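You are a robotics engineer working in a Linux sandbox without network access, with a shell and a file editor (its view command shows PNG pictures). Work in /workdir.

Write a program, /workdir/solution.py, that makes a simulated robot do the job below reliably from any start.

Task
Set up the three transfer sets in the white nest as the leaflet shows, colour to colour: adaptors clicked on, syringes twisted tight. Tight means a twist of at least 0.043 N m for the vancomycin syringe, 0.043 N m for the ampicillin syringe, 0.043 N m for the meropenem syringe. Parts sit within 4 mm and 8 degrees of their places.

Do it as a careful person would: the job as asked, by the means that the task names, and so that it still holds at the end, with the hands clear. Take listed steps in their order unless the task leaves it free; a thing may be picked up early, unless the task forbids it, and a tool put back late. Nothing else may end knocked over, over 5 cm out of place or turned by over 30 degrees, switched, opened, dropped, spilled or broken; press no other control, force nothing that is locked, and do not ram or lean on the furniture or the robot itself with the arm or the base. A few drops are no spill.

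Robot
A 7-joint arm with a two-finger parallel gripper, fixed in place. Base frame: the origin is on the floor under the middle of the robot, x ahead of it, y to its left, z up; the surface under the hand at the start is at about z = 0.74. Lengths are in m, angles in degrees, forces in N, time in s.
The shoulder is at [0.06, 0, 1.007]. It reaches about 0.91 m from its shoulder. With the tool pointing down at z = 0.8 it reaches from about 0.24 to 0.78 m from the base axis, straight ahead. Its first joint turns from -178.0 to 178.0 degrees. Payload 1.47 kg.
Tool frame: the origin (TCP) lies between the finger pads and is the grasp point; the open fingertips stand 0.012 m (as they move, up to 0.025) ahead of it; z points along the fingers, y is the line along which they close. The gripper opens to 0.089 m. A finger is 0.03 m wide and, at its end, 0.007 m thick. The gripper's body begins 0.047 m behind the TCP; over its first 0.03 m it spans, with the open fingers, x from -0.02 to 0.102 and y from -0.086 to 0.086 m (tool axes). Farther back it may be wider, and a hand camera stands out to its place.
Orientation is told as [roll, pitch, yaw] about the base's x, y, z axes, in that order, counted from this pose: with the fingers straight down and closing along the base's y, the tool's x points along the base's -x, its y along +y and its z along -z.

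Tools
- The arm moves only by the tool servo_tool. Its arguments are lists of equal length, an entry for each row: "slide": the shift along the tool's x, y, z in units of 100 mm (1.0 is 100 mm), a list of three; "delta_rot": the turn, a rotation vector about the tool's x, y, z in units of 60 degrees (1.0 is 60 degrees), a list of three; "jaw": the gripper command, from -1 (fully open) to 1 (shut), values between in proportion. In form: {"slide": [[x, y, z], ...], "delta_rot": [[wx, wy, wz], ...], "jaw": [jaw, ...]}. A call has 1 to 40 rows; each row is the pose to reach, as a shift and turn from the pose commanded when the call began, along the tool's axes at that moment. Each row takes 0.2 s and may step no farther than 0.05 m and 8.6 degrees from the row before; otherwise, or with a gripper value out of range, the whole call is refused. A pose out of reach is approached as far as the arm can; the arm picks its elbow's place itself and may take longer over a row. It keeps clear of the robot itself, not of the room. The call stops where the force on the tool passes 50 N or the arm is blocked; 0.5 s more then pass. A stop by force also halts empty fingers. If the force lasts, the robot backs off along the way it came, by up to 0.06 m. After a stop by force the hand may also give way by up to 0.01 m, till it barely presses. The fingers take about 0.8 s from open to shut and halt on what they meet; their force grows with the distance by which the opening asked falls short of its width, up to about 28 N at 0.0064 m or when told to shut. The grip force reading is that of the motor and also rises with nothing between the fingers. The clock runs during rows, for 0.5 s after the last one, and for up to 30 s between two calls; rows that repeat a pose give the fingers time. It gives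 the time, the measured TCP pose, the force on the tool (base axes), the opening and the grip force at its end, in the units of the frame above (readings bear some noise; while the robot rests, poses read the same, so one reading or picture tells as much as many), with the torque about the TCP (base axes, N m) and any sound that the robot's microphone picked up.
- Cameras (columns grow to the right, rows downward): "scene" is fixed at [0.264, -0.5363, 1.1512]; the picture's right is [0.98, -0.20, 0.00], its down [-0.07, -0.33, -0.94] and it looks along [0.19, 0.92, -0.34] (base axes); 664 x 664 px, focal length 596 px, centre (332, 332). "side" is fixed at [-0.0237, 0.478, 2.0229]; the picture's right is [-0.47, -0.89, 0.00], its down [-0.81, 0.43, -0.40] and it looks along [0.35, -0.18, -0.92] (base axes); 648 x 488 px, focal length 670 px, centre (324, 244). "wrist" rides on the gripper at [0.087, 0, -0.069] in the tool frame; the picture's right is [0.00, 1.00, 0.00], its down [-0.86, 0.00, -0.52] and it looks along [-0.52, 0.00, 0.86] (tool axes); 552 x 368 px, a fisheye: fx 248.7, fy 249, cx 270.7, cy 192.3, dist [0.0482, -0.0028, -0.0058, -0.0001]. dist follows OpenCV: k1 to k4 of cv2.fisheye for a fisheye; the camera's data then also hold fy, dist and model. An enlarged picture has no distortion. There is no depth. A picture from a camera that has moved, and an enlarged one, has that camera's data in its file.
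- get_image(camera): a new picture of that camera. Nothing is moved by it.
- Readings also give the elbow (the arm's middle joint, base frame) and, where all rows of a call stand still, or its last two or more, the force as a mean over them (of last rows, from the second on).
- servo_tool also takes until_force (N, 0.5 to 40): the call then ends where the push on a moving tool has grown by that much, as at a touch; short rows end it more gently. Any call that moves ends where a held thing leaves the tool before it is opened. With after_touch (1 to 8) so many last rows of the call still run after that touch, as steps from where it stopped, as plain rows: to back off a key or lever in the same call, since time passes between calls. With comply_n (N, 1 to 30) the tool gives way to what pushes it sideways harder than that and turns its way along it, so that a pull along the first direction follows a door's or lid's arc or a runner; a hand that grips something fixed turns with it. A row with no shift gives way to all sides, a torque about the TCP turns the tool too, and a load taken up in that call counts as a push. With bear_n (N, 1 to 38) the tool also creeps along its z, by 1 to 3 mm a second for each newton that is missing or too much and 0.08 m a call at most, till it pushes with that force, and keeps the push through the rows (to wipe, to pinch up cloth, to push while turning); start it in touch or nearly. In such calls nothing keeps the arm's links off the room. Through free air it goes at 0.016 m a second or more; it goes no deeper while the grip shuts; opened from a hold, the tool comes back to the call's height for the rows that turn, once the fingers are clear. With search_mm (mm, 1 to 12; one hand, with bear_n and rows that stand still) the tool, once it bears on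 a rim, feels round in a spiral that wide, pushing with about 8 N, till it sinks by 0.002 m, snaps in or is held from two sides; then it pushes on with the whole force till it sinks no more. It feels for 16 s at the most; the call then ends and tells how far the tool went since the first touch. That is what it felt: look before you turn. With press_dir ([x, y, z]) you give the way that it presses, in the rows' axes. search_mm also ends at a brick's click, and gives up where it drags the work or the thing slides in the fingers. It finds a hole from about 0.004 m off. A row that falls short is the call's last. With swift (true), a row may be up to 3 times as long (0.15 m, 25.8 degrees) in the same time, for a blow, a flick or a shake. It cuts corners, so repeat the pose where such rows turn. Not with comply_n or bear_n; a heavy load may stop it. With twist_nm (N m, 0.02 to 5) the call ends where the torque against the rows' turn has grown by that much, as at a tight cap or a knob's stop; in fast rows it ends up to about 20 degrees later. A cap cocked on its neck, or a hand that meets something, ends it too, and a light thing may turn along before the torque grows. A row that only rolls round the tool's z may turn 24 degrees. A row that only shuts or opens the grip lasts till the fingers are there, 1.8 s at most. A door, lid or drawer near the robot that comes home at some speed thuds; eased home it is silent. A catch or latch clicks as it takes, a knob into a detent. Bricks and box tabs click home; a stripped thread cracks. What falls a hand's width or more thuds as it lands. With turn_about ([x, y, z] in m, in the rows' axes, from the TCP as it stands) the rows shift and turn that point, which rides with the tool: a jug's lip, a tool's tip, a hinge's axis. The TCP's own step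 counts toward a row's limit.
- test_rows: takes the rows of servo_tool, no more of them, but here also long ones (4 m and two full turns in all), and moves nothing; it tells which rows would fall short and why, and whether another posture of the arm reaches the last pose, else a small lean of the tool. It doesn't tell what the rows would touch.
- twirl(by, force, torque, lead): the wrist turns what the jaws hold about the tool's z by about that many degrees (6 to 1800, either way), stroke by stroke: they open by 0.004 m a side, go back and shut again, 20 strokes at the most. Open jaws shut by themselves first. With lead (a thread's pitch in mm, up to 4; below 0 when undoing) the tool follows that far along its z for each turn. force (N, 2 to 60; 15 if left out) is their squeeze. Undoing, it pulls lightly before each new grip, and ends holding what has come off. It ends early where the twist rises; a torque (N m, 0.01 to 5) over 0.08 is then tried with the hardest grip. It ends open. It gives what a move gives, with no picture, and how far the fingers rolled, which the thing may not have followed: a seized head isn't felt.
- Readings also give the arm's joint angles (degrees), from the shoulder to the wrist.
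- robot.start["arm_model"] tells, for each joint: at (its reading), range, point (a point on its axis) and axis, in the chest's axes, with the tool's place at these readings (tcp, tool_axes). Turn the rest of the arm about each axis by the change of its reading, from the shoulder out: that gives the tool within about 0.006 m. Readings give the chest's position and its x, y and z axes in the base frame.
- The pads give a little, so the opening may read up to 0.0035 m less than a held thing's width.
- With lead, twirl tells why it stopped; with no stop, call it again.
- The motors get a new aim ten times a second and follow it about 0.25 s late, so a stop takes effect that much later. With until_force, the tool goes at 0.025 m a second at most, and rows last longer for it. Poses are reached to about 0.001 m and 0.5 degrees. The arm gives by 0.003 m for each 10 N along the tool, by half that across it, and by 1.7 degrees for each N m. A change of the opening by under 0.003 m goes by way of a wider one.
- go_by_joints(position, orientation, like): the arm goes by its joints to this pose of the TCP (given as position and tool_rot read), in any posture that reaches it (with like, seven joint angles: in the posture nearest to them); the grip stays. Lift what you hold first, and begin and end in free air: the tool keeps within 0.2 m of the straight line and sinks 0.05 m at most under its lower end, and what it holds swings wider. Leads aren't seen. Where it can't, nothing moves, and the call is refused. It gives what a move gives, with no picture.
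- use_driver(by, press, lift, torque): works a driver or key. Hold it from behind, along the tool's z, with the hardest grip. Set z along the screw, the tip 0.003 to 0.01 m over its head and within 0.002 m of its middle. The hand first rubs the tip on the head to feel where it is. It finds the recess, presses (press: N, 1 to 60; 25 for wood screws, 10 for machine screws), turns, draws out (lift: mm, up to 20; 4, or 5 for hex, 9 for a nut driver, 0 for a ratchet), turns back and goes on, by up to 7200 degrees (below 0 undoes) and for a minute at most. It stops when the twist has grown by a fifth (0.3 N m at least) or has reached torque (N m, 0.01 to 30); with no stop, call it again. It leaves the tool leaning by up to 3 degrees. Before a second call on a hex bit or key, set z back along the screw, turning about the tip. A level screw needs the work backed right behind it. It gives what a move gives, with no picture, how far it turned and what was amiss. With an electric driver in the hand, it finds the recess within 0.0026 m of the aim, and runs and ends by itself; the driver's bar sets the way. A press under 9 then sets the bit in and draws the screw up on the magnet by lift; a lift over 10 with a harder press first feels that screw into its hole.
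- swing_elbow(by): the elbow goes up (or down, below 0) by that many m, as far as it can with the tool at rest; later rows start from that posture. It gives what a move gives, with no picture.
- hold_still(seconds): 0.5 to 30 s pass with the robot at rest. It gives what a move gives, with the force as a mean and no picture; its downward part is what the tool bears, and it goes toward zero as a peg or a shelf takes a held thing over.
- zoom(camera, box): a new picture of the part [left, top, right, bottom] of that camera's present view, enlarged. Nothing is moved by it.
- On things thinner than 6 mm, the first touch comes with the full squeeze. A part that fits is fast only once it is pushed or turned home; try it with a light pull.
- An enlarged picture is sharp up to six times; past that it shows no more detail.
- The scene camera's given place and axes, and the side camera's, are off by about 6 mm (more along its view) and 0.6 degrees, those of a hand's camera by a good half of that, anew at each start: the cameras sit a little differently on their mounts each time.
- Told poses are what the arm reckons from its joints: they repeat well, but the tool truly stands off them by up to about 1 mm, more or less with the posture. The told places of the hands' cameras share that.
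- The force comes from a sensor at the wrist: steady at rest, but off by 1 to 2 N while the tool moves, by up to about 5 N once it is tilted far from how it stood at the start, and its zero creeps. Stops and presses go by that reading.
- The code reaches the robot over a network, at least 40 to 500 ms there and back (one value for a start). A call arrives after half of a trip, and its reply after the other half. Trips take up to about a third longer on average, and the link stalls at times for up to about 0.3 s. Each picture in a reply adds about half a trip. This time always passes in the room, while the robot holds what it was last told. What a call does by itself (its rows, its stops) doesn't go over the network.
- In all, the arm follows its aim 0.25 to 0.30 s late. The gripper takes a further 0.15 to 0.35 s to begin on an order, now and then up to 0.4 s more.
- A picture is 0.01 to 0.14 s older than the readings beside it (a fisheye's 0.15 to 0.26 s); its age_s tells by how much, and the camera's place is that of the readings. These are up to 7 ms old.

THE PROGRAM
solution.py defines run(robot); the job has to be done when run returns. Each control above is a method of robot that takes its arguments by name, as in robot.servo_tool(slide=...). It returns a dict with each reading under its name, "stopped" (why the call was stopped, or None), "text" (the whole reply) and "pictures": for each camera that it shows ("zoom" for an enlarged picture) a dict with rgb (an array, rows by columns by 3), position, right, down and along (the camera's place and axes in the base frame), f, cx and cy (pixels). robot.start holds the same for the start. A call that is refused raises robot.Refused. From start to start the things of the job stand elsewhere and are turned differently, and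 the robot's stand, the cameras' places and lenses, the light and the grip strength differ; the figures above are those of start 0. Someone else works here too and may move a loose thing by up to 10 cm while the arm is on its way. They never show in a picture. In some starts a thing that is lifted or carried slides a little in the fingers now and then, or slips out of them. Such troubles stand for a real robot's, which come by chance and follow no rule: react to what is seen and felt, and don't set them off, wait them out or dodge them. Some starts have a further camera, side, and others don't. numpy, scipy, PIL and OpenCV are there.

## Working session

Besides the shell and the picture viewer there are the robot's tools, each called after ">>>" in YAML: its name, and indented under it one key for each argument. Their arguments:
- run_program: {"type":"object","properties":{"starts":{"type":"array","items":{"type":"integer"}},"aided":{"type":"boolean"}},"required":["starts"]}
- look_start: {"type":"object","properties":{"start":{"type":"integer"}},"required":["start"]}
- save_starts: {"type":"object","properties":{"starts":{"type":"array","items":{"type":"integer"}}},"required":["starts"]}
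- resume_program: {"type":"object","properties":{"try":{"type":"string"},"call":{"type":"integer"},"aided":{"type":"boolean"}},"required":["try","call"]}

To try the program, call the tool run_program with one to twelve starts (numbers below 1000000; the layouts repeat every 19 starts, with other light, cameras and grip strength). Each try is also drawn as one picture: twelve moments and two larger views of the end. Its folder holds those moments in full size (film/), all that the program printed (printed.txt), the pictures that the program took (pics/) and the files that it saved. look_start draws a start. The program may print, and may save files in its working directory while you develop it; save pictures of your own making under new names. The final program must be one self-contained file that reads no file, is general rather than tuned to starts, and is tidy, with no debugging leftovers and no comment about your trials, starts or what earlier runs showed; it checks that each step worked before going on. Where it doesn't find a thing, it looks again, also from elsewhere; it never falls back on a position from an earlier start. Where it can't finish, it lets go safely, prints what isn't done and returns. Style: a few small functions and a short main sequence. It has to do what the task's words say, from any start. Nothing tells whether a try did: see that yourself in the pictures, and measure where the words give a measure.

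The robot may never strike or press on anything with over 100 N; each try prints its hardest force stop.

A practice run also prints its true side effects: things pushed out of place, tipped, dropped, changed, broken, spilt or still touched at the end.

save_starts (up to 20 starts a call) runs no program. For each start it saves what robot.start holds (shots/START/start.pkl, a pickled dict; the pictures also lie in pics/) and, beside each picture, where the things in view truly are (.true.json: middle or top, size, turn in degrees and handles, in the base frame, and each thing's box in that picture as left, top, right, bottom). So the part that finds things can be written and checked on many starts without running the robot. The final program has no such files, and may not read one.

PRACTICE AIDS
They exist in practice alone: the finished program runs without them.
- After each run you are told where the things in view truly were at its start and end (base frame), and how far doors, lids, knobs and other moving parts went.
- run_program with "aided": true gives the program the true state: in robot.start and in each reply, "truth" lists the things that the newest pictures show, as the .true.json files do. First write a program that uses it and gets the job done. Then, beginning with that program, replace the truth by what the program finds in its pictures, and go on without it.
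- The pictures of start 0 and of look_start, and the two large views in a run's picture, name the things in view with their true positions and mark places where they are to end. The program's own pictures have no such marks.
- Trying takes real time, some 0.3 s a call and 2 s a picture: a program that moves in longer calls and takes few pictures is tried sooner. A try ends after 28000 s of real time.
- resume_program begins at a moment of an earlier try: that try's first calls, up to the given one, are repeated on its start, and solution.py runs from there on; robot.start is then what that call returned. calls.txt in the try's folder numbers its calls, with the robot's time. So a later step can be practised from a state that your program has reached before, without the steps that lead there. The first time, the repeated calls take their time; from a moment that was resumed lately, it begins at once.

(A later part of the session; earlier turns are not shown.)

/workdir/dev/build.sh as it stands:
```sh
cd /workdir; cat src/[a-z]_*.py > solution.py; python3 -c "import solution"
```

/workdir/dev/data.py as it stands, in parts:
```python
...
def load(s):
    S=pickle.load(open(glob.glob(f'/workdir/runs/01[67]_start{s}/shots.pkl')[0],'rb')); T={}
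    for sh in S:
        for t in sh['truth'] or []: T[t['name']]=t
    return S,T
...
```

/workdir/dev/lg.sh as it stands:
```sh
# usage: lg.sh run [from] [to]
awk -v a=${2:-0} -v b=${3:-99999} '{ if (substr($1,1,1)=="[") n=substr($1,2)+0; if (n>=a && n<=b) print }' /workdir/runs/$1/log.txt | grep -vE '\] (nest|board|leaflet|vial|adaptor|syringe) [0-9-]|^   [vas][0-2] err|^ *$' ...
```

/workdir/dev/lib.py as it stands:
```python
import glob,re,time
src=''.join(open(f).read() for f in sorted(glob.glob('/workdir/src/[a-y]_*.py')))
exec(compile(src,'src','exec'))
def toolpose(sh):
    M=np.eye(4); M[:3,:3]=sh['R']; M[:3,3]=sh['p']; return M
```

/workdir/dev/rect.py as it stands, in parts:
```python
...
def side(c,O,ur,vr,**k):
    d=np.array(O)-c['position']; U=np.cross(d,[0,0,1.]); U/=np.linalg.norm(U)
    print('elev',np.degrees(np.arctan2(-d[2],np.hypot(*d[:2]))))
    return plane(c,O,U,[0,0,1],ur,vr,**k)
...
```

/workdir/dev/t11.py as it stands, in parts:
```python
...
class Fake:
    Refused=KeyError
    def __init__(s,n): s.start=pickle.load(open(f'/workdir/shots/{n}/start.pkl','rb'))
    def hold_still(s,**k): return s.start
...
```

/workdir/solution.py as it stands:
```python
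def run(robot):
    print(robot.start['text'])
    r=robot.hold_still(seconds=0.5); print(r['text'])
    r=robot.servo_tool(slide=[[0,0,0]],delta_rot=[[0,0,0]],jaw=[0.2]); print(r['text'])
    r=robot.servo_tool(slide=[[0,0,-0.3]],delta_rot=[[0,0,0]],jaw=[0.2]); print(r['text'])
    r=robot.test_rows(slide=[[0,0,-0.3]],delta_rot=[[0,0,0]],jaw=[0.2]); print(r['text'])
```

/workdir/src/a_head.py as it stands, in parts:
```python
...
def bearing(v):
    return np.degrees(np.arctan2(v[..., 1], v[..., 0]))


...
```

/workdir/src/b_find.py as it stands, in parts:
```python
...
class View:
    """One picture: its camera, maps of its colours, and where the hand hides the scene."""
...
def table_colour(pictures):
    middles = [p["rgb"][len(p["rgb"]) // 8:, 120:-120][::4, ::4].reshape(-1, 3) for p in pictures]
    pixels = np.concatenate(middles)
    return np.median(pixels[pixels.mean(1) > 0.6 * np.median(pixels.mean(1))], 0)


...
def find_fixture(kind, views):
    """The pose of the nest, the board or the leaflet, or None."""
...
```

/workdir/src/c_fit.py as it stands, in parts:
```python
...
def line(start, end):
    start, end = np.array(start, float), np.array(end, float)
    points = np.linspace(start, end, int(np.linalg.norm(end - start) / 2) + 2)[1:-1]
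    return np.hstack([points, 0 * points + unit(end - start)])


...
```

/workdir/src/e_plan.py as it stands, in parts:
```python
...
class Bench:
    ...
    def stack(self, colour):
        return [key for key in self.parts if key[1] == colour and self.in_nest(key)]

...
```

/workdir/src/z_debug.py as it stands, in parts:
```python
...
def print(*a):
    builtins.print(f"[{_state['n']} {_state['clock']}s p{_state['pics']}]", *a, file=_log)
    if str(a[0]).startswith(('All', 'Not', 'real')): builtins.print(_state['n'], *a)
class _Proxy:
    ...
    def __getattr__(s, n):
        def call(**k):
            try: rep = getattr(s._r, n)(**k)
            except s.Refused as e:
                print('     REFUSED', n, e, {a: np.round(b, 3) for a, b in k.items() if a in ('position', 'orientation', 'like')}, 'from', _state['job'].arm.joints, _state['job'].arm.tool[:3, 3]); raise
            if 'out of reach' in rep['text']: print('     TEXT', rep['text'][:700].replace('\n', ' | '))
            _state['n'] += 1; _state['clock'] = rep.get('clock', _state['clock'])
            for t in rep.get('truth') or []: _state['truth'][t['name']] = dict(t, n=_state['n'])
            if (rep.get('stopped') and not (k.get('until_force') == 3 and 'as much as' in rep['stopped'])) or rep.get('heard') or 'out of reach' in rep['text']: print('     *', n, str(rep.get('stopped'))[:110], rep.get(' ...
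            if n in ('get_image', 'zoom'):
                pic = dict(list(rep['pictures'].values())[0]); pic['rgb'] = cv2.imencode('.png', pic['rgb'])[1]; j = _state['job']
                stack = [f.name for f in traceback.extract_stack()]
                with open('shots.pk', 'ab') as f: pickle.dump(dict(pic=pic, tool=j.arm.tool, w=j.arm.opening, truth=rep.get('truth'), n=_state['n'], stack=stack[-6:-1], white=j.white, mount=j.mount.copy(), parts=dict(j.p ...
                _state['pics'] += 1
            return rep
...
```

```bash
cd /workdir; sh dev/build.sh; for r in 32 34; do echo == $r; sh dev/lg.sh 023_start$r | grep -vE 'nest votes|moved nest|backing|HOLD|hover|unloaded|NEST|nest support' | tail -75; done
```

```text
== 32
104 p30 touch gap 0.0001
115 p34 INSPECT v0 err [0. 0.9 0.1] lean 0.3/0
121 p36 INSPECT v1 err [0.2 0.3 0.1] lean 0.2/0
121 p36 grasp ('vial', 1) 0.13 (0, 0.042)
130 p37 TAKEN v1 err [0.1 0.5 0.1] lean 0.2/0 w 0.0416 held [-0.0007 0. 0.0565] 179.9
134 p38 in hand 0.71 [0. 0.1 0.2] 359.9
138 p39 touch gap -7.6496e-06
149 p43 INSPECT v1 err [0.5 -0.1 0.2] lean 0.2/0
155 p45 INSPECT a2 err [0.1 0.6 0.1] lean 0.5/0
155 p45 grasp ('adaptor', 2) 0.03 (0, 0.015)
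163 p46 TAKEN a2 err [-0.3 0.3 -0.7] lean 0.5/0 w 0.0147 held [-0.0002 0. 0.0431] 179.6
167 p47 in hand 0.46 [-0. 0.1 0.1] 0.0
170 p48 touch gap 0.0006
171 p48 * servo_tool None snap [-1.7, -0.1, 22.0] 
171 p48 click snap -0.0013 [-1.4 -0.3 22.3]
183 p52 INSPECT a2 err [0.3 0. 0.] lean 1.0/1
189 p54 INSPECT a0 err [0.1 0.5 0.] lean 0.1/0
189 p54 grasp ('adaptor', 0) 0.02 (0, 0.015)
197 p55 TAKEN a0 err [0.4 0.6 -0.1] lean 0.0/0 w 0.0147 held [-0. 0. 0.0424] 179.9
201 p56 in hand 0.44 [0. -0.1 0.2] 0.0
204 p57 touch gap 0.0003
205 p57 * servo_tool None snap [-2.7, 0.2, 22.2] 
205 p57 click snap -0.0013 [-2.5 -0.4 22.5]
217 p61 INSPECT a0 err [0.7 0.5 -0.] lean 0.6/1
225 p63 INSPECT a1 err [-0.2 0.7 0.3] lean 0.0/0
225 p63 grasp ('adaptor', 1) inf None
237 p67 Looking again: the red syringe is not where it was thought to be.
292 p85 review ('adaptor', 1) 0.03
292 p85 review ('vial', 1) 0.89
292 p85 SURVEY mount [-0.0026 0.0011 -0.004 0.0027 -0.0013 -0.0002] nest [0.6908 0.005] 122.95 [0.691, 0.005, 0.755] 123.0 
299 p87 INSPECT a1 err [-0.2 0.7 -0.1] lean 0.1/0
299 p87 grasp ('adaptor', 1) 0.6 (10, 0.015)
307 p88 TAKEN a1 err [-0.2 0.7 -0.3] lean 0.1/0 w 0.0147 held [0.004 0. 0.0458] 169.6
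312 p89 in hand 0.56 [0.1 0. -0.5] 0.1
318 p90 touch gap 0.0001
319 p90 * servo_tool None snap [-2.9, 0.0, 22.9] 
319 p90 click snap -0.0012 [-2.6 0.1 23.6]
331 p94 INSPECT a1 err [-0. -0.1 -0.3] lean 1.0/1
337 p96 INSPECT s1 err [0.1 0. -0.4] lean 0.2/0 yaw -0
337 p96 grasp ('syringe', 1) 0.15 (0, 0.021)
345 p97 TAKEN s1 err [0.2 -0.2 -0.3] lean 0.1/0 yaw 0 w 0.0209 held [-0.0002 0. 0.0974] 180.0
349 p98 in hand 0.84 [-0.3 0.3 0.3] 359.9
352 p99 touch gap 8.6206e-05
353 p99 stroke 90 6 twist 0.029 [-0.1 0.8 6.2] None [0.8177 -0.1132 -0.8973]
365 p103 INSPECT s1 err [0.1 -0.3 -0.7] lean 0.6/0 yaw -0
371 p103 stroke 180 16 twist -0.001 [-1.5 0.3 16.4] None [0.1052 0.6979 -1.6054]
379 p103 * servo_tool None None [0.6, 0.3, 16.0] REACH
379 p103 stroke 180 16 twist 0.009 [1. 0.5 16.1] None [-0.1472 -1.0053 -1.8869]
380 p103 * servo_tool None None [0.7, -1.0, 4.8] REACH
382 p103 * servo_tool None None [-0.5, 0.0, -0.2] REACH
383 p103 * servo_tool None None [-0.4, 0.0, -0.4] REACH
384 p103 * servo_tool None None [-0.7, -0.1, -0.4] REACH
385 p103 * servo_tool None None [-0.3, -0.4, 0.0] REACH
386 p103 * servo_tool None None [-0.4, 0.6, -0.6] REACH
386 p103 Looking again: there is no clear way for the arm.
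435 p119 * servo_tool None crash, thud [-0.6, 0.0, -0.3] 
452 p124 review ('syringe', 1) 0.0
452 p124 review ('adaptor', 1) -0.0
452 p124 review ('vial', 1) 0.09
452 p124 SURVEY mount [-0.0026 0.0011 -0.004 0.0027 -0.0013 -0.0002] nest [0.6906 0.0052] 122.94 [0.691, 0.005, 0.755] 123.0 
452 p124 Looking again: the green vial was not found.
524 p148 review ('vial', 1) 0.08
524 p148 SURVEY mount [-0.0026 0.0011 -0.004 0.0027 -0.0013 -0.0002] nest [0.691 0.005] 122.93 [0.691, 0.005, 0.755] 123.0 
524 p148 Looking again: the green vial was not found.
578 p166 review ('vial', 1) 0.08
578 p166 SURVEY mount [-0.0026 0.0011 -0.004 0.0027 -0.0013 -0.0002] nest [0.6908 0.0051] 122.94 [0.691, 0.005, 0.755] 123.0 
578 p166 Looking again: there is no place to look from.
632 p184 review ('vial', 1) 0.09
632 p184 SURVEY mount [-0.0026 0.0011 -0.004 0.0027 -0.0013 -0.0002] nest [0.6908 0.0051] 122.95 [0.691, 0.005, 0.755] 123.0 
632 p184 Looking again: there is no place to look from.
695 p205 review ('vial', 1) 0.08
695 p205 SURVEY mount [-0.0026 0.0011 -0.004 0.0027 -0.0013 -0.0002] nest [0.6908 0.005] 122.94 [0.691, 0.005, 0.755] 123.0 
695 p205 Looking again: the green vial was not found.
696 p205 Not done: green vial, green adaptor, blue syringe, green syringe, red syringe
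696 p205 real 1528 cpu 126
== 34
103 p29 in hand 0.86 [-0.1 0.1 0.9] -0.0
106 p30 touch gap 0.0007
117 p34 INSPECT v1 err [-0.6 -0.8 0.3] lean 0.1/0
123 p36 INSPECT v0 err [-0.1 -0.5 0.2] lean 0.1/0
123 p36 grasp ('vial', 0) 2.07 (30, 0.042)
131 p37 TAKEN v0 err [0.3 -0.4 -0.7] lean 0.0/0 w 0.0416 held [-0.0216 0. 0.0499] 150.2
136 p38 in hand 0.78 [-0.1 0.4 0.6] 0.0
139 p39 touch gap 0.0008
150 p43 INSPECT v0 err [0.6 -0.5 0.1] lean 0.1/0
156 p45 INSPECT a1 err [0.5 -0.1 0.] lean 0.1/0
156 p45 grasp ('adaptor', 1) 0.07 (0, 0.015)
164 p46 TAKEN a1 err [0.6 -0. -0.4] lean 0.1/0 w 0.0149 held [-0. 0. 0.0419] 180.0
168 p47 in hand 0.46 [-0.1 0.1 0.7] 359.9
171 p48 touch gap 0.0012
172 p48 * servo_tool None snap [-3.4, 0.0, 22.4] 
172 p48 click snap -0.0002 [-3.3 0.3 22.8]
184 p52 INSPECT a1 err [0.2 -0.5 -0.2] lean 0.2/0
190 p54 INSPECT a2 err [0.2 -0.1 0.4] lean 0.1/0
190 p54 grasp ('adaptor', 2) 0.76 (20, 0.015)
198 p55 TAKEN a2 err [0.1 0.2 -0.] lean 0.1/0 w 0.0149 held [-0.0092 0. 0.0447] 160.1
202 p56 in hand 0.49 [0. 0. 0.5] 0.1
205 p57 touch gap 0.0012
206 p57 * servo_tool None snap [-3.8, 0.4, 22.2] 
206 p57 click snap -0.0002 [-3.6 1.1 22.6]
218 p61 INSPECT a2 err [0. 0.3 -0.1] lean 1.9/2
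225 p63 INSPECT a0 err [0. -0.4 0.2] lean 0.2/0
225 p63 grasp ('adaptor', 0) inf None
225 p63 Looking again: the blue adaptor can't be reached.
280 p81 review ('adaptor', 0) 0.05
280 p81 review ('vial', 0) 0.89
280 p81 SURVEY mount [0.0027 0.0031 0.0027 0.0094 0.0042 0.005] nest [0.69 -0.04] -90.16 [0.69, -0.04, 0.755] -90.0 
286 p83 INSPECT a0 err [-0.2 -0.1 -0.] lean 0.1/0
286 p83 grasp ('adaptor', 0) 2.1 (30, 0.015)
294 p84 TAKEN a0 err [-0.9 -0.7 -0.3] lean 0.2/0 w 0.0149 held [-0.0136 0. 0.0435] 149.9
298 p85 in hand 0.49 [0.1 0.2 -2.2] 0.0
304 p86 touch gap -0.0013
305 p86 * servo_tool None snap [-7.6, 0.0, 23.5] 
305 p86 click snap -0.0035 [-7.5 0.6 24.2]
317 p90 INSPECT a0 err [-0.1 -0.4 -0.5] lean 0.5/0
323 p92 INSPECT s2 err [0.6 -0.2 -0.5] lean 0.1/0 yaw 0
323 p92 grasp ('syringe', 2) 0.15 (0, 0.021)
331 p93 TAKEN s2 err [0.1 0.2 -1.2] lean 0.3/0 yaw -0 w 0.0208 held [0.0001 0. 0.0976] 179.8
335 p94 in hand 0.8 [-0.2 0.5 0.6] -0.1
339 p95 touch gap 7.9831e-05
340 p95 stroke 105 6 twist 0.019 [-1.2 0.8 7.2] None [1.3779 -0.4771 -0.7962]
352 p99 INSPECT s2 err [-0.1 -0.1 -0.6] lean 0.3/0 yaw -0
358 p99 * servo_tool None None [2.0, -0.1, 14.9] REACH
358 p99 stroke 180 16 twist 0.001 [2. 0. 15.5] None [-1.1341 -0.9934 -2.5999]
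359 p99 * servo_tool None None [1.6, -0.7, 7.1] REACH
361 p99 * servo_tool None None [0.2, -0.3, -0.7] REACH
362 p99 * servo_tool None None [0.1, -0.3, -0.6] REACH
363 p99 * servo_tool None None [0.1, -0.2, -0.7] REACH
364 p99 * servo_tool None None [0.2, -0.4, -0.6] REACH
365 p99 * servo_tool None None [0.2, -0.2, -0.7] REACH
365 p99 Looking again: there is no clear way for the arm.
414 p115 * servo_tool None crash, thud [0.1, -0.3, -0.8] 
429 p120 review ('syringe', 2) 0.0
429 p120 review ('adaptor', 2) -0.0
429 p120 review ('vial', 2) 0.0
429 p120 SURVEY mount [0.0027 0.0031 0.0027 0.0094 0.0042 0.005] nest [0.6902 -0.0401] -90.17 [0.69, -0.04, 0.755] -90.0 
429 p120 Looking again: the red vial was not found.
501 p144 review ('vial', 2) 0.0
501 p144 SURVEY mount [0.0027 0.0031 0.0027 0.0094 0.0042 0.005] nest [0.6902 -0.0401] -90.16 [0.69, -0.04, 0.755] -90.0 
502 p144 Looking again: the arm did not arrive (None).
556 p162 review ('vial', 2) 0.0
556 p162 SURVEY mount [0.0027 0.0031 0.0027 0.0094 0.0042 0.005] nest [0.6901 -0.0401] -90.17 [0.69, -0.04, 0.755] -90.0 
556 p162 Looking again: the red vial was not found.
610 p180 review ('vial', 2) 0.0
610 p180 SURVEY mount [0.0027 0.0031 0.0027 0.0094 0.0042 0.005] nest [0.6901 -0.04] -90.17 [0.69, -0.04, 0.755] -90.0 
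610 p180 Looking again: the red vial was not found.
673 p201 review ('vial', 2) 0.0
673 p201 SURVEY mount [0.0027 0.0031 0.0027 0.0094 0.0042 0.005] nest [0.6902 -0.04] -90.17 [0.69, -0.04, 0.755] -90.0 
673 p201 Looking again: the red vial was not found.
674 p201 Not done: red vial, red adaptor, blue syringe, green syringe, red syringe
674 p201 real 1364 cpu 118
```

>>> run_program:
  starts: [37]
  aided: true

```text
start 37: the program ran to its end; ended at 30 s after 36 calls; force stops 0; side effects: none; picture: runs/025_start37/film.png
truly, at the start (base frame, m): vial nest middle [0.351, 0.326, 0.755], turned -126.0 degrees; open vancomycin vial middle [-0.014, 0.696, 0.776], turned 169.0 degrees; open ampicillin vial middle [0.282, 0.501, 0.776], turned 120.0 degrees; open meropenem vial middle [-0.032, 0.582, 0.776], turned -158.0 degrees; blue vial adaptor middle [0.246, 0.37, 0.758], turned 6.0 degrees; vancomycin syringe middle [0.116, 0.656, 0.804], turned 40.0 degrees; green vial adaptor middle [0.208, 0.414, 0.758], turned 108.0 degrees; ampicillin syringe middle [0.195, 0.78, 0.75], turned -15.0 degrees; red vial adaptor middle [0.062, 0.482, 0.758], turned 104.0 degrees; meropenem syringe middle [0.023, 0.521, 0.797], turned -165.0 degrees; transfer set board middle [0.138, 0.597, 0.763], turned -45.0 degrees
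truly, at the end (base frame, m): vial nest middle [0.351, 0.326, 0.755], turned -126.0 degrees; open vancomycin vial middle [-0.014, 0.696, 0.776], turned 169.0 degrees; open ampicillin vial middle [0.282, 0.501, 0.776], turned 120.0 degrees; open meropenem vial middle [-0.032, 0.582, 0.776], turned -158.0 degrees; blue vial adaptor middle [0.246, 0.37, 0.758], turned 6.0 degrees; vancomycin syringe middle [0.116, 0.656, 0.804], turned 40.0 degrees; green vial adaptor middle [0.208, 0.414, 0.758], turned 108.0 degrees; ampicillin syringe middle [0.195, 0.78, 0.75], turned -15.0 degrees; red vial adaptor middle [0.062, 0.482, 0.758], turned 104.0 degrees; meropenem syringe middle [0.023, 0.521, 0.797], turned -165.0 degrees; transfer set board middle [0.138, 0.597, 0.763], turned -45.0 degrees
29 Not done: blue vial, green vial, red vial, blue adaptor, green adaptor, red adaptor, blue syringe, green syringe, red syringe
29 real 37 cpu 2
```

```bash
cd /workdir; cat runs/025_start37/log.txt | cut -c1-330; python3 - <<'E'
import pickle
s=pickle.load(open('/workdir/shots/37/start.pkl','rb'))
print(s['text']); print(s['arm_model'])
E
```

```text
[3 2.3s p1] nest 0.67
[3 2.3s p1] board 0.5
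[10 11.4s p3]      REFUSED go_by_joints it found no way there; nothing moved {'position': array([-0.193,  0.347,  1.06 ]), 'orientation': array([  0.   ,  50.   , -53.891]), 'like': array([126.116, -38.67 ,   0.   , 159.324,  -0.049,   9.35 ,   0.054])} from [ 83.2 -38.6   0.6 159.5   0.7   9.   -0.3] [0.1077 0.4275 1.0597]
[10 11.4s p3] Looking again: it found no way there; nothing moved.
[11 11.4s p4] nest 0.66
[11 11.4s p4] board 0.5
[23 24.3s p8]      REFUSED go_by_joints it found no way there; nothing moved {'position': array([-0.232,  0.316,  1.06 ]), 'orientation': array([  0.   ,  50.   , -47.309]), 'like': array([132.698, -38.67 ,   0.   , 159.324,  -0.049,   9.35 ,   0.054])} from [108.2 -38.8   0.6 159.5   2.    9.4  -1.7] [-0.0767  0.4068  1.0598]
[23 24.3s p8] Looking again: it found no way there; nothing moved.
[24 24.3s p9] nest 0.65
[24 24.3s p9] board 0.5
[24 24.3s p9]      REFUSED go_by_joints it found no way there; nothing moved {'position': array([-0.365, -0.067,  1.06 ]), 'orientation': array([ 0.   , 50.   ,  9.016]), 'like': array([-170.978,  -38.67 ,    0.   ,  159.324,   -0.049,    9.35 ,    0.054])} from [108.2 -38.8   0.6 159.5   2.    9.4  -1.7] [-0.0767  0.4068  1.059
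[24 24.3s p9] Looking again: it found no way there; nothing moved.
[25 24.3s p10] nest 0.66
[25 24.3s p10] board 0.54
[25 24.3s p10]      REFUSED go_by_joints it found no way there; nothing moved {'position': array([-0.335,  0.17 ,  1.06 ]), 'orientation': array([  0.   ,  50.   , -23.309]), 'like': array([156.698, -38.67 ,   0.   , 159.324,  -0.049,   9.35 ,   0.054])} from [108.2 -38.8   0.6 159.5   2.    9.4  -1.7] [-0.0767  0.4068  1.0598]
[25 24.3s p10] Looking again: it found no way there; nothing moved.
[26 24.3s p11] nest 0.65
[26 24.3s p11] board 0.5
[26 24.3s p11]      REFUSED go_by_joints it found no way there; nothing moved {'position': array([-0.362,  0.081,  1.06 ]), 'orientation': array([  0.   ,  50.   , -10.923]), 'like': array([169.083, -38.67 ,   0.   , 159.324,  -0.049,   9.35 ,   0.054])} from [108.2 -38.8   0.6 159.5   2.    9.4  -1.7] [-0.0767  0.4068  1.0598]
[26 24.3s p11] Looking again: it found no way there; nothing moved.
[27 24.3s p12] nest 0.66
[27 24.3s p12] board 0.5
[27 24.3s p12]      REFUSED go_by_joints it found no way there; nothing moved {'position': array([-0.335,  0.17 ,  1.06 ]), 'orientation': array([  0.   ,  50.   , -23.309]), 'like': array([156.698, -38.67 ,   0.   , 159.324,  -0.049,   9.35 ,   0.054])} from [108.2 -38.8   0.6 159.5   2.    9.4  -1.7] [-0.0767  0.4068  1.0598]
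[27 24.3s p12] Looking again: it found no way there; nothing moved.
[28 24.3s p13] nest 0.64
[28 24.3s p13] board 0.5
[28 24.3s p13]      REFUSED go_by_joints it found no way there; nothing moved {'position': array([-0.365, -0.065,  1.06 ]), 'orientation': array([ 0.   , 50.   ,  8.753]), 'like': array([-171.24 ,  -38.67 ,    0.   ,  159.324,   -0.049,    9.35 ,    0.054])} from [108.2 -38.8   0.6 159.5   2.    9.4  -1.7] [-0.0767  0.4068  1.05
[28 24.3s p13] Looking again: it found no way there; nothing moved.
[29 30.2s p13] Not done: blue vial, green vial, red vial, blue adaptor, green adaptor, red adaptor, blue syringe, green syringe, red syringe
[29 30.2s p13] real 37 cpu 2
clock: 0.0
position: [0.0029, 0.4867, 1.0419]
tool_rot: [0.0, 0.1, -0.1]
force: [0.0, 0.0, 0.0]
moment: [0.0, 0.0, 0.0]
gripper_width: 0.0887
grasp_force: 0.0
joint angles: [96.3, 2.1, 0.4, 102.2, 0.1, 75.8, -83.3]
elbow: [0.053, 0.0631, 1.298]
chest position: [0.0, 0.0, 1.0068]
chest axes: [[1.0, 0.0, 0.0], [0.0, 1.0, 0.0], [0.0, 0.0, 1.0]]
{'at': [96.25, 2.06, 0.38, 102.18, 0.09, 75.77, -83.32], 'range': [[-175.0, 175.0], [-116.0, 118.0], [-175.0, 175.0], [-3.0, 181.0], [-175.0, 175.0], [-95.0, 178.0], [-175.0, 175.0]], 'point': [[0.06, 0.0, 0.0], [0.06, 0.0, 0.0], [0.0589, 0.0105, 0.2928], [0.0528, 0.0626, 0.2909], [0.0123, 0.4113, 0.2818], [0.0123, 0.4113, 0.2818], [0.0034, 0.4867, 0.1848]], 'axis': [[0.0, 0.0, 1.0], [-0.9941, -0.1089, 0.0], [-0.0039, 0.0357, 0.9994], [-0.9933, -0.1154, 0.0002], [-0.1119, 0.9628, -0.2459], [-0.9934, -0.1151, 0.0017], [-0.0017, -0.0003, -1.0]], 'slides': [False, False, False, False, False, False, False], 'tcp': [0.0031, 0.4867, 0.035], 'tool_axes': [[-1.0, 0.0012, 0.0017], [0.0012, 1.0, -0.0003], [-0.0017, -0.0003, -1.0]]}
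```

View /workdir/runs/025_start37/film.png

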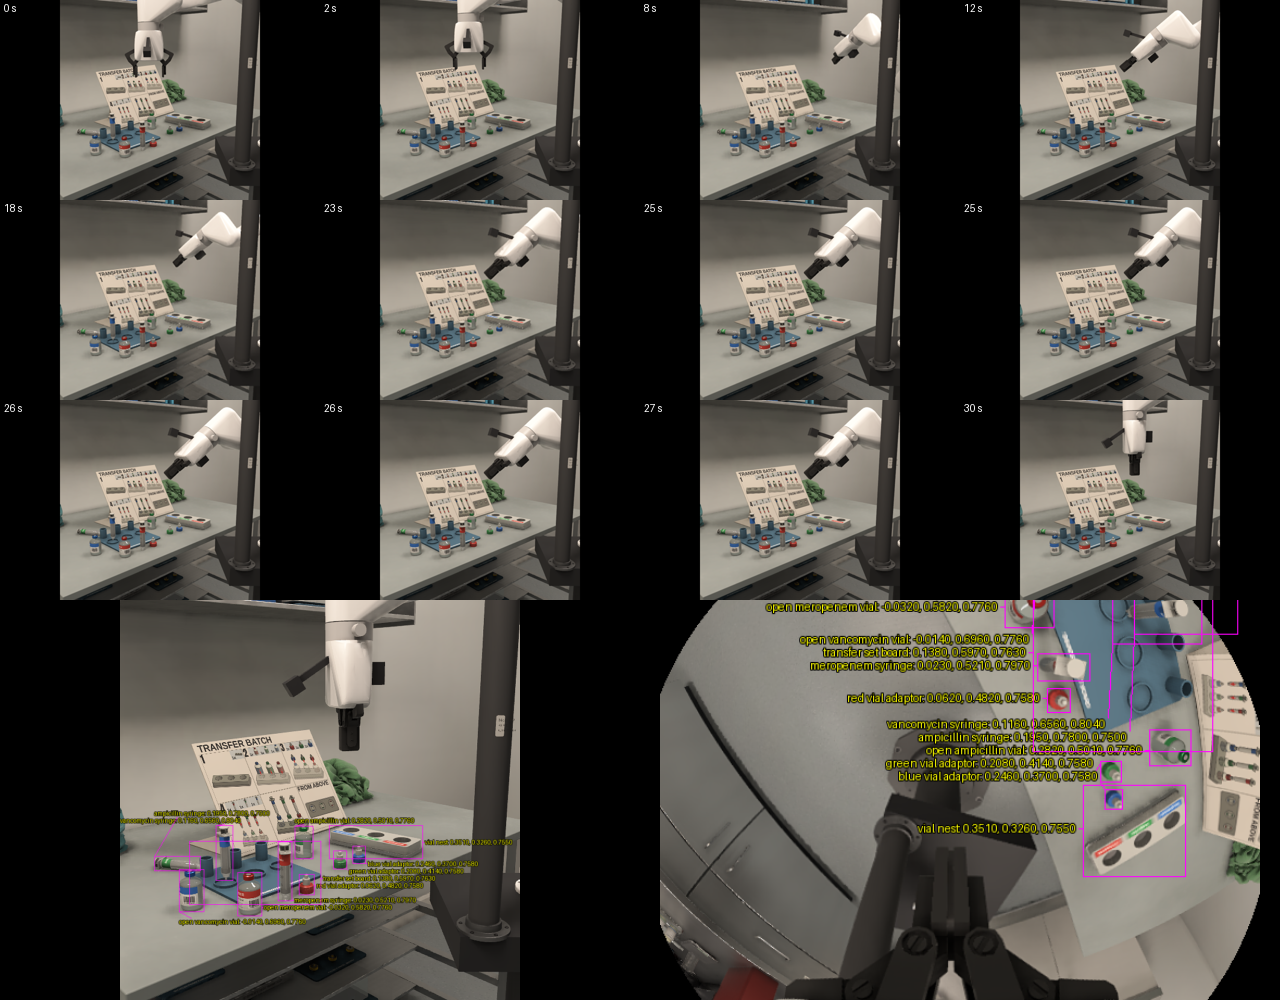

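```bash
cd /workdir; export OMP_NUM_THREADS=1; cat > dev/t12.py <<'E'
from lib import *
import pickle, json
np.set_printoptions(precision=3,suppress=True,linewidth=200)
for n in range(38):
    s=pickle.load(open(f'/workdir/shots/{n}/start.pkl','rb'))
    pic=s['pictures']['scene']
    T={}
    for f in glob.glob(f'/workdir/shots/{n}/pics/*.true.json'):
        d=json.load(open(f))
        for t in (d if isinstance(d,list) else d.get('things',d)): T[t['name']]=t
    views=[View(pic,table_colour([pic]),np.zeros(6))]
    import io,contextlib
    with contextlib.redirect_stdout(io.StringIO()) as o: f=[find_fixture(k,views) for k in ('nest','board')]
    tb=[bearing(np.array(t['centre'])-SHOULDER) for k,t in T.items() if 'leaflet' not in k]
    print(n,np.array(pic['position']),o.getvalue().replace('\n',' '),[None if w is None else round(float(bearing(w[:3,3]-SHOULDER))) for w in f],[round(float(bearing(np.array(T[k]['centre'])-SHOULDER))) if k in T else None for k in ('vial nest','transfer set board')],round(min(tb)),round(max(tb)),'hand',round(float(bearing(np.array(s['position'])-SHOULDER))))
E
cd dev; python3 t12.py; cd ..; python3 - <<'E'
import cv2,numpy as np,glob
ims=[cv2.resize(cv2.imread(f),(432,325)) for n in (0,14,18,33,37,11,8,9,5,6,7,30,31,32) for f in glob.glob(f'/workdir/shots/{n}/pics/*side.png')][:9]
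while len(ims)%3: ims.append(0*ims[0])
cv2.imwrite('/tmp/m.png',np.vstack([np.hstack(ims[i:i+3]) for i in range(0,len(ims),3)]))
E
```

```text
0 [ 0.264 -0.536  1.151] nest 0.93 board 0.42  [5, 41] [3, None] 3 55 hand 21
1 [ 0.769 -0.621  1.181] nest 0.93 board 0.63  [0, 28] [1, None] -2 50 hand -21
2 [ 0.135 -1.168  1.414] nest 0.91 board 0.52  [-32, 6] [-32, 3] -32 27 hand 5
3 [-0.535  0.637  1.119] nest 0.76 board 0.59  [39, 74] [43, None] 43 88 hand 13
4 [ 0.468 -0.654  1.102] nest 0.84 board 0.51  [5, 41] [5, 41] 5 65 hand 67
5 [ 0.695 -0.558  1.17 ] nest 0.91 board 0.71  [10, 42] [9, None] 9 64 hand -15
6 [ 0.488 -0.237  1.24 ] nest 0.93 board 0.36  [48, 74] [48, 77] 48 90 hand 100
7 [ 0.878 -0.482  1.045] nest 0.87 board 0.55  [8, 41] [9, 41] 9 68 hand 19
8 [ 0.65  -0.71   1.184] nest 0.91 board 0.51  [7, 27] [7, None] -3 49 hand -22
9 [ 1.278 -1.209  1.508] nest 0.64 board 0.56  [-1, 23] [1, 29] 1 51 hand -9
10 [0.033 0.987 1.122] nest 0.82 board 0.51  [9, 38] [10, 39] 10 54 hand 24
11 [0.971 0.165 1.214] nest 0.92 board 0.47  [48, 79] [46, 78] 46 96 hand 105
12 [0.327 1.091 1.192] nest 0.68 board 0.77  [8, 39] [9, None] 9 52 hand -13
13 [ 0.891 -0.625  1.063] nest 0.86 board 0.46  [0, 27] [0, 30] 0 49 hand 19
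14 [ 0.946 -0.072  1.112] nest 0.77 board 0.61  [49, 85] [47, 82] 47 98 hand 109
15 [0.27  0.803 1.257] nest 0.89 board 0.7  [-3, 20] [-4, None] -6 35 hand -24
16 [ 0.633 -0.854  1.103] nest 0.82 board 0.46  [14, 50] [16, None] 16 69 hand -11
17 [ 0.142 -0.592  1.056] nest 0.89 board 0.47  [-3, 30] [0, None] 0 53 hand 77
18 [-0.578  0.635  1.26 ] nest 0.73 board 0.74  [51, 84] [48, 83] 48 99 hand 92
19 [0.014 0.995 1.08 ] nest 0.54 board 0.73  [4, 40] [3, 39] 3 55 hand 73
20 [-0.147  0.503  1.154] nest 0.76 board 0.51  [0, 27] [1, 30] -2 50 hand 16
21 [-0.046  0.546  1.205] nest 0.71 board 0.76  [-31, 5] [-32, 3] -32 27 hand -36
22 [-0.502  0.759  1.15 ] nest 0.66 board 0.77  [47, 78] [43, 76] 43 88 hand 99
23 [ 0.837 -0.907  1.285] nest 0.93 board 0.63  [5, 42] [5, None] 5 65 hand -10
24 [-0.307  0.495  1.07 ] nest 0.56 board 0.58  [9, 41] [9, 40] 9 64 hand 61
25 [ 0.405 -0.302  1.12 ] nest 0.87 board 0.55  [48, -1] [48, None] 48 90 hand 37
26 [ 0.881 -0.453  1.258] nest 0.93 board 0.81  [8, 39] [9, None] 9 68 hand -25
27 [ 0.71  -0.694  1.171] nest 0.84 board 0.53  [4, 25] [7, 30] -3 49 hand 42
28 [ 1.218 -0.862  1.195] nest 0.75 board 0.54  [1, 29] [1, 29] 1 51 hand 42
29 [0.017 0.957 1.193] nest 0.92 board 0.52  [10, 39] [10, None] 10 54 hand 74
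30 [ 1.469 -0.456  1.354] nest 0.81 board 0.61  [40, 70] [46, 78] 46 96 hand 89
31 [0.237 1.151 1.074] nest 0.38 board 0.76  [8, 39] [9, 40] 9 52 hand 52
32 [ 0.943 -0.93   1.309] nest 0.85 board 0.46  [0, 31] [0, 30] 0 49 hand 22
33 [ 0.8   -0.244  1.09 ] nest 0.85 board 0.55  [45, 80] [47, 82] 47 98 hand 114
34 [-0.073  0.983  1.368] nest 0.84 board 0.79  [-5, 20] [-4, None] -6 35 hand -35
35 [ 0.626 -0.475  1.159] nest 0.92 board 0.45  [17, 54] [16, 53] 16 69 hand 70
36 [0.061 0.891 1.207] nest 0.92 board 0.67  [-1, 35] [0, 35] 0 53 hand 34
37 [-0.982  0.421  1.177] nest 0.66 board 0.5  [46, 144] [48, 83] 48 99 hand 97
```

View /tmp/m.png

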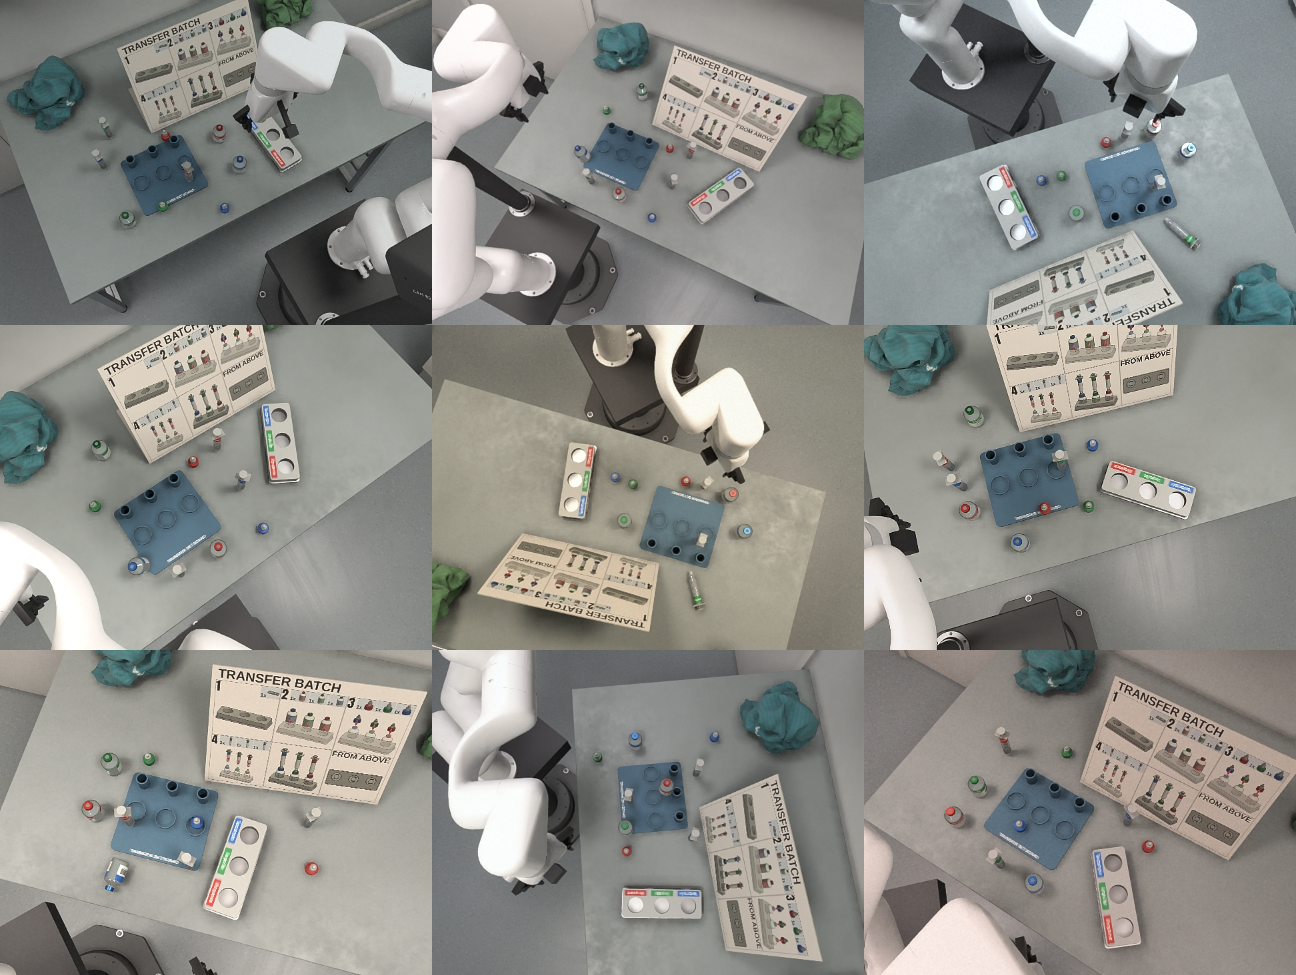

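```bash
cd /workdir; python3 - <<'E'
import cv2,numpy as np,glob,pickle
ims=[]
for n in range(38):
    s=pickle.load(open(f'/workdir/shots/{n}/start.pkl','rb'))
    for cam in ('side','scene'):
        if cam not in s['pictures']: continue
        p=s['pictures'][cam]; A=np.array([p['right'],p['down'],p['along']])
        g=np.stack(np.meshgrid(np.linspace(-0.25,0.25,300),np.linspace(0.25,-0.25,300)),-1)
        P=np.concatenate([g,np.full((300,300,1),0.745)],-1)
        v=(P-p['position'])@A.T
        uv=np.stack([p['cx']+p['f']*v[...,0]/v[...,2],p['cy']+p['f']*v[...,1]/v[...,2]],-1).astype(np.float32)
        h,w=p['rgb'].shape[:2]
        u=uv[60,110]
        if 0<u[0]<w and 0<u[1]<h and v[60,110,2]>0 and cam=='side':
            im=cv2.remap(p['rgb'][...,::-1].copy(),uv,None,cv2.INTER_LINEAR)
            im=np.clip(255*(im/255.)**0.6,0,255).astype(np.uint8)
            for k in range(0,300,60): cv2.line(im,(k+30,0),(k+30,299),(0,255,255),1); cv2.line(im,(0,k+30),(299,k+30),(0,255,255),1)
            cv2.putText(im,f'{n}{cam}',(5,15),0,0.5,(0,0,255),2); ims.append(im)
ims=ims[:8]
while len(ims)%4: ims.append(0*ims[0])
cv2.imwrite('/tmp/m.png',np.vstack([np.hstack(ims[i:i+4]) for i in range(0,len(ims),4)]))
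E
```

```text
(no output)
```

View /tmp/m.png

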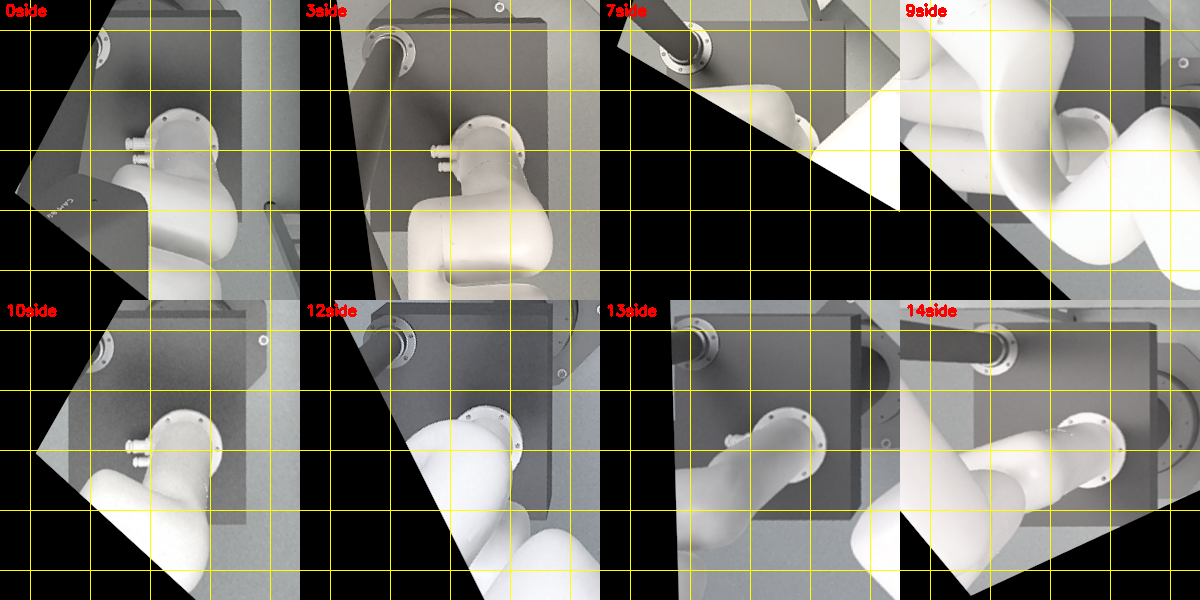

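```bash
cd /workdir; for r in 31 35; do echo == $r; sh dev/lg.sh 023_start$r | grep -vE 'nest votes|moved nest|backing|HOLD|hover|unloaded|NEST|nest support|SURVEY' | sed -n '/syringe/,$p' | head -64; done
```

```text
== 31
274 p74 grasp ('syringe', 0) 0.21 (0, 0.021)
282 p75 TAKEN s0 err [0.7 1. -0.2] lean 0.3/0 yaw 1 w 0.0208 held [-0.0003 0. 0.0974] 179.9
286 p76 in hand 0.74 [-0.3 0.3 -0.] 359.9
291 p78 in hand 0.68 [0. -0.1 0.8] -0.1
291 p78 touch gap 0.0053
293 p78 search gap 0.0053 [0.0014 0.0004]
296 p79 caught 0.3282 0.4886
298 p79 stroke 150 6 twist 0.01 [0.4 -1.6 5.8] None [-0.2729 -2.1461 0.0984]
300 p79 * servo_tool None thud [-0.4, 0.1, -0.1] 
318 p87 Looking again: the blue syringe is not where it was thought to be.
372 p105 review ('syringe', 0) -0.0
372 p105 review ('adaptor', 0) 0.9
378 p107 INSPECT s2 err [0.6 0.9 -0.1] lean 0.4/0 yaw 0
378 p107 grasp ('syringe', 2) 0.71 (10, 0.021)
386 p108 TAKEN s2 err [0.7 0.5 -0.] lean 0.6/0 yaw 1 w 0.0208 held [0.015 0. 0.0955] 169.8
390 p109 in hand 0.7 [-0.5 1. 0.2] -0.1
395 p110 touch gap 0.0003
396 p110 stroke 135 6 twist -0.023 [-1.6 0.1 5.9] None [2.005 -0.5486 -0.8985]
408 p114 INSPECT s2 err [1.3 0.4 0.3] lean 0.8/1 yaw -0
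414 p114 * servo_tool None None [1.1, -1.5, 15.2] REACH
414 p114 stroke 180 16 twist -0.008 [2. -1.3 15.2] None [-0.4214 -1.7048 -1.2934]
415 p114 * servo_tool None None [0.0, -1.8, 5.7] REACH
417 p114 * servo_tool None None [-0.7, -0.2, -0.2] REACH
419 p114 * servo_tool None None [-0.9, -0.3, 0.0] REACH
425 p114 no hold [0.1673 -0.1523 0.1215] 0.0348
426 p114 Looking again: the fingers did not get hold of the red syringe.
489 p135 review ('syringe', 2) 0.03
489 p135 review ('adaptor', 2) 0.49
497 p139 INSPECT a2 err [0.9 0.6 -0.4] lean 23.6/23
497 p139 grasp ('adaptor', 2) inf None
497 p139 Looking again: the red adaptor can't be reached.
569 p163 review ('adaptor', 2) 0.52
577 p167 real 1370 cpu 121
== 35
269 p72 grasp ('syringe', 1) 0.17 (0, 0.021)
277 p73 TAKEN s1 err [0.4 0.1 -0.1] lean 0.3/0 yaw -0 w 0.0207 held [0.0003 0. 0.0966] 179.9
280 p74 in hand 0.77 [-0.7 0.5 0.7] -0.1
284 p75 touch gap 0.0006
285 p75 stroke 15 6 twist 0.009 [-1.1 0.7 6.1] None [0.4252 0.2358 -0.4022]
297 p79 INSPECT s1 err [0.3 -0.2 -0.4] lean 0.7/1 yaw -0
303 p79 stroke 169 16 twist 0.01 [-0.1 -0.5 16.7] None [0.9484 -0.5821 -1.4056]
311 p79 stroke 11 16 twist 0.021 [-0.2 -0.9 16.2] None [0.6354 -0.1642 -0.3964]
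319 p79 * servo_tool None None [1.9, 0.5, 14.0] REACH
319 p79 stroke 169 16 twist -0.011 [2.1 0.3 13.8] None [0.6716 -1.5626 -2.1814]
320 p79 * servo_tool None None [1.8, -0.1, 8.5] REACH
322 p79 * servo_tool None None [0.3, 0.1, 0.2] REACH
323 p79 * servo_tool None None [-0.1, 0.5, -0.1] REACH
324 p79 * servo_tool None None [0.1, 0.4, 0.0] REACH
325 p79 * servo_tool None None [-0.2, 0.2, 0.2] REACH
331 p79 stroke 124 16 twist -0.0 [-1. -0.1 14.6] None [0.1772 0.2431 -1.9033]
339 p79 stroke 169 16 twist 0.11 [-0.4 -0.4 15.9] None [0.1321 -0.0114 -1.0953]
347 p79 stroke 11 16 twist 0.08 [-1.6 -0.7 16.7] None [1.4816 1.5255 -0.5888]
359 p83 INSPECT s1 err [0. -0.6 -0.7] lean 0.7/0 yaw 0
365 p85 INSPECT s2 err [0.7 -0.4 -0.3] lean 0.1/0 yaw -1
365 p85 grasp ('syringe', 2) 0.22 (0, 0.021)
373 p86 TAKEN s2 err [-0. -0.2 -0.] lean 0.1/0 yaw -0 w 0.0207 held [-0.0004 0. 0.0971] 179.9
376 p87 in hand 0.63 [-0.7 0.4 -0.2] -0.3
380 p88 touch gap -0.0003
381 p88 stroke 15 6 twist -0.018 [-0.3 -2.1 6.3] None [1.1203 -0.6433 -0.2973]
393 p92 INSPECT s2 err [0.5 -0.9 -0.1] lean 0.8/1 yaw 0
399 p92 stroke 64 16 twist 0.01 [-1.3 -0.5 17.3] None [1.794 0.0478 -0.9966]
408 p92 * servo_tool None None [0.0, -1.0, 11.3] REACH
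408 p92 stroke 116 16 twist -0.01 [0.4 -1.7 11.3] None [-1.4577 -4.2875 -5.0028]
409 p92 * servo_tool None None [-0.1, -1.8, 2.9] REACH
411 p92 * servo_tool None None [-0.2, 0.3, -0.2] REACH
413 p92 * servo_tool None None [-0.4, 0.5, -0.2] REACH
414 p92 * servo_tool None None [-0.4, 0.6, -0.6] REACH
415 p92 * servo_tool None None [-0.3, 0.4, -1.1] REACH
416 p92 * servo_tool None None [-0.3, 0.5, -1.3] REACH
416 p92 Looking again: there is no clear way for the arm.
456 p105 * servo_tool None thud [-0.2, 0.1, -0.2] 
471 p110 review ('syringe', 2) -0.0
471 p110 review ('adaptor', 2) 0.01
471 p110 review ('vial', 2) 0.02
483 p114 Looking again: the red vial is not where it was thought to be.
549 p135 review ('vial', 2) 0.0
562 p139 INSPECT v2 err [0.4 -1.9 -0.8] lean 82.5/90
562 p139 grasp ('vial', 2) 2.96 (45, 0.042)
573 p142 INSPECT v2 err [-0.3 -0.1 -0.8] lean 89.0/90
579 p142 TAKEN v2 err [0.6 -2.3 -0.4] lean 82.5/90 w 0.0414 held [0.0315 0. 0.044] 135.0
583 p143 in hand 0.4 [-0. 0.1 -0.] 0.1
591 p145 in hand 0.39 [-0.1 0.1 -0.4] 0.2
591 p145 touch gap 0.0205
592 p145 * servo_tool stopped in row 3: it sank and bears again, or is held from two sides; the commanded pose is now the measured o None [0.0, 0.2, 0.7] 
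592 p145 search gap 0.0040 [0.0022 -0.004]
603 p147 Looking again: the arm did not arrive (None).
624 p154 Looking again: it found no way there; nothing moved.
680 p172 review ('vial', 2) 0.52
704 p180 Looking again: the red vial is not where it was thought to be.
708 p181 * go_by_joints the held thing left the tool; the commanded pose is now the measured one thud [0.7, -0.4, 3.2] 
708 p181 Looking again: the arm did not arrive (the held thing left the tool; the commanded pose is now the measured one).
773 p202 review ('vial', 2) 0.0
780 p204 INSPECT v2 err [0.8 -1. -0.9] lean 88.0/90
780 p204 grasp ('vial', 2) 4.44 (75, 0.042)
791 p207 INSPECT v2 err [0.4 -0.5 -0.3] lean 90.1/90
797 p207 TAKEN v2 err [-0.3 -0.5 -0.9] lean 88.0/90 w 0.0411 held [-0.0425 0. 0.0239] 105.2
801 p207 * servo_tool None None [-0.5, 0.3, -1.5] REACH
801 p207 Looking again: there is no clear way for the arm.
```

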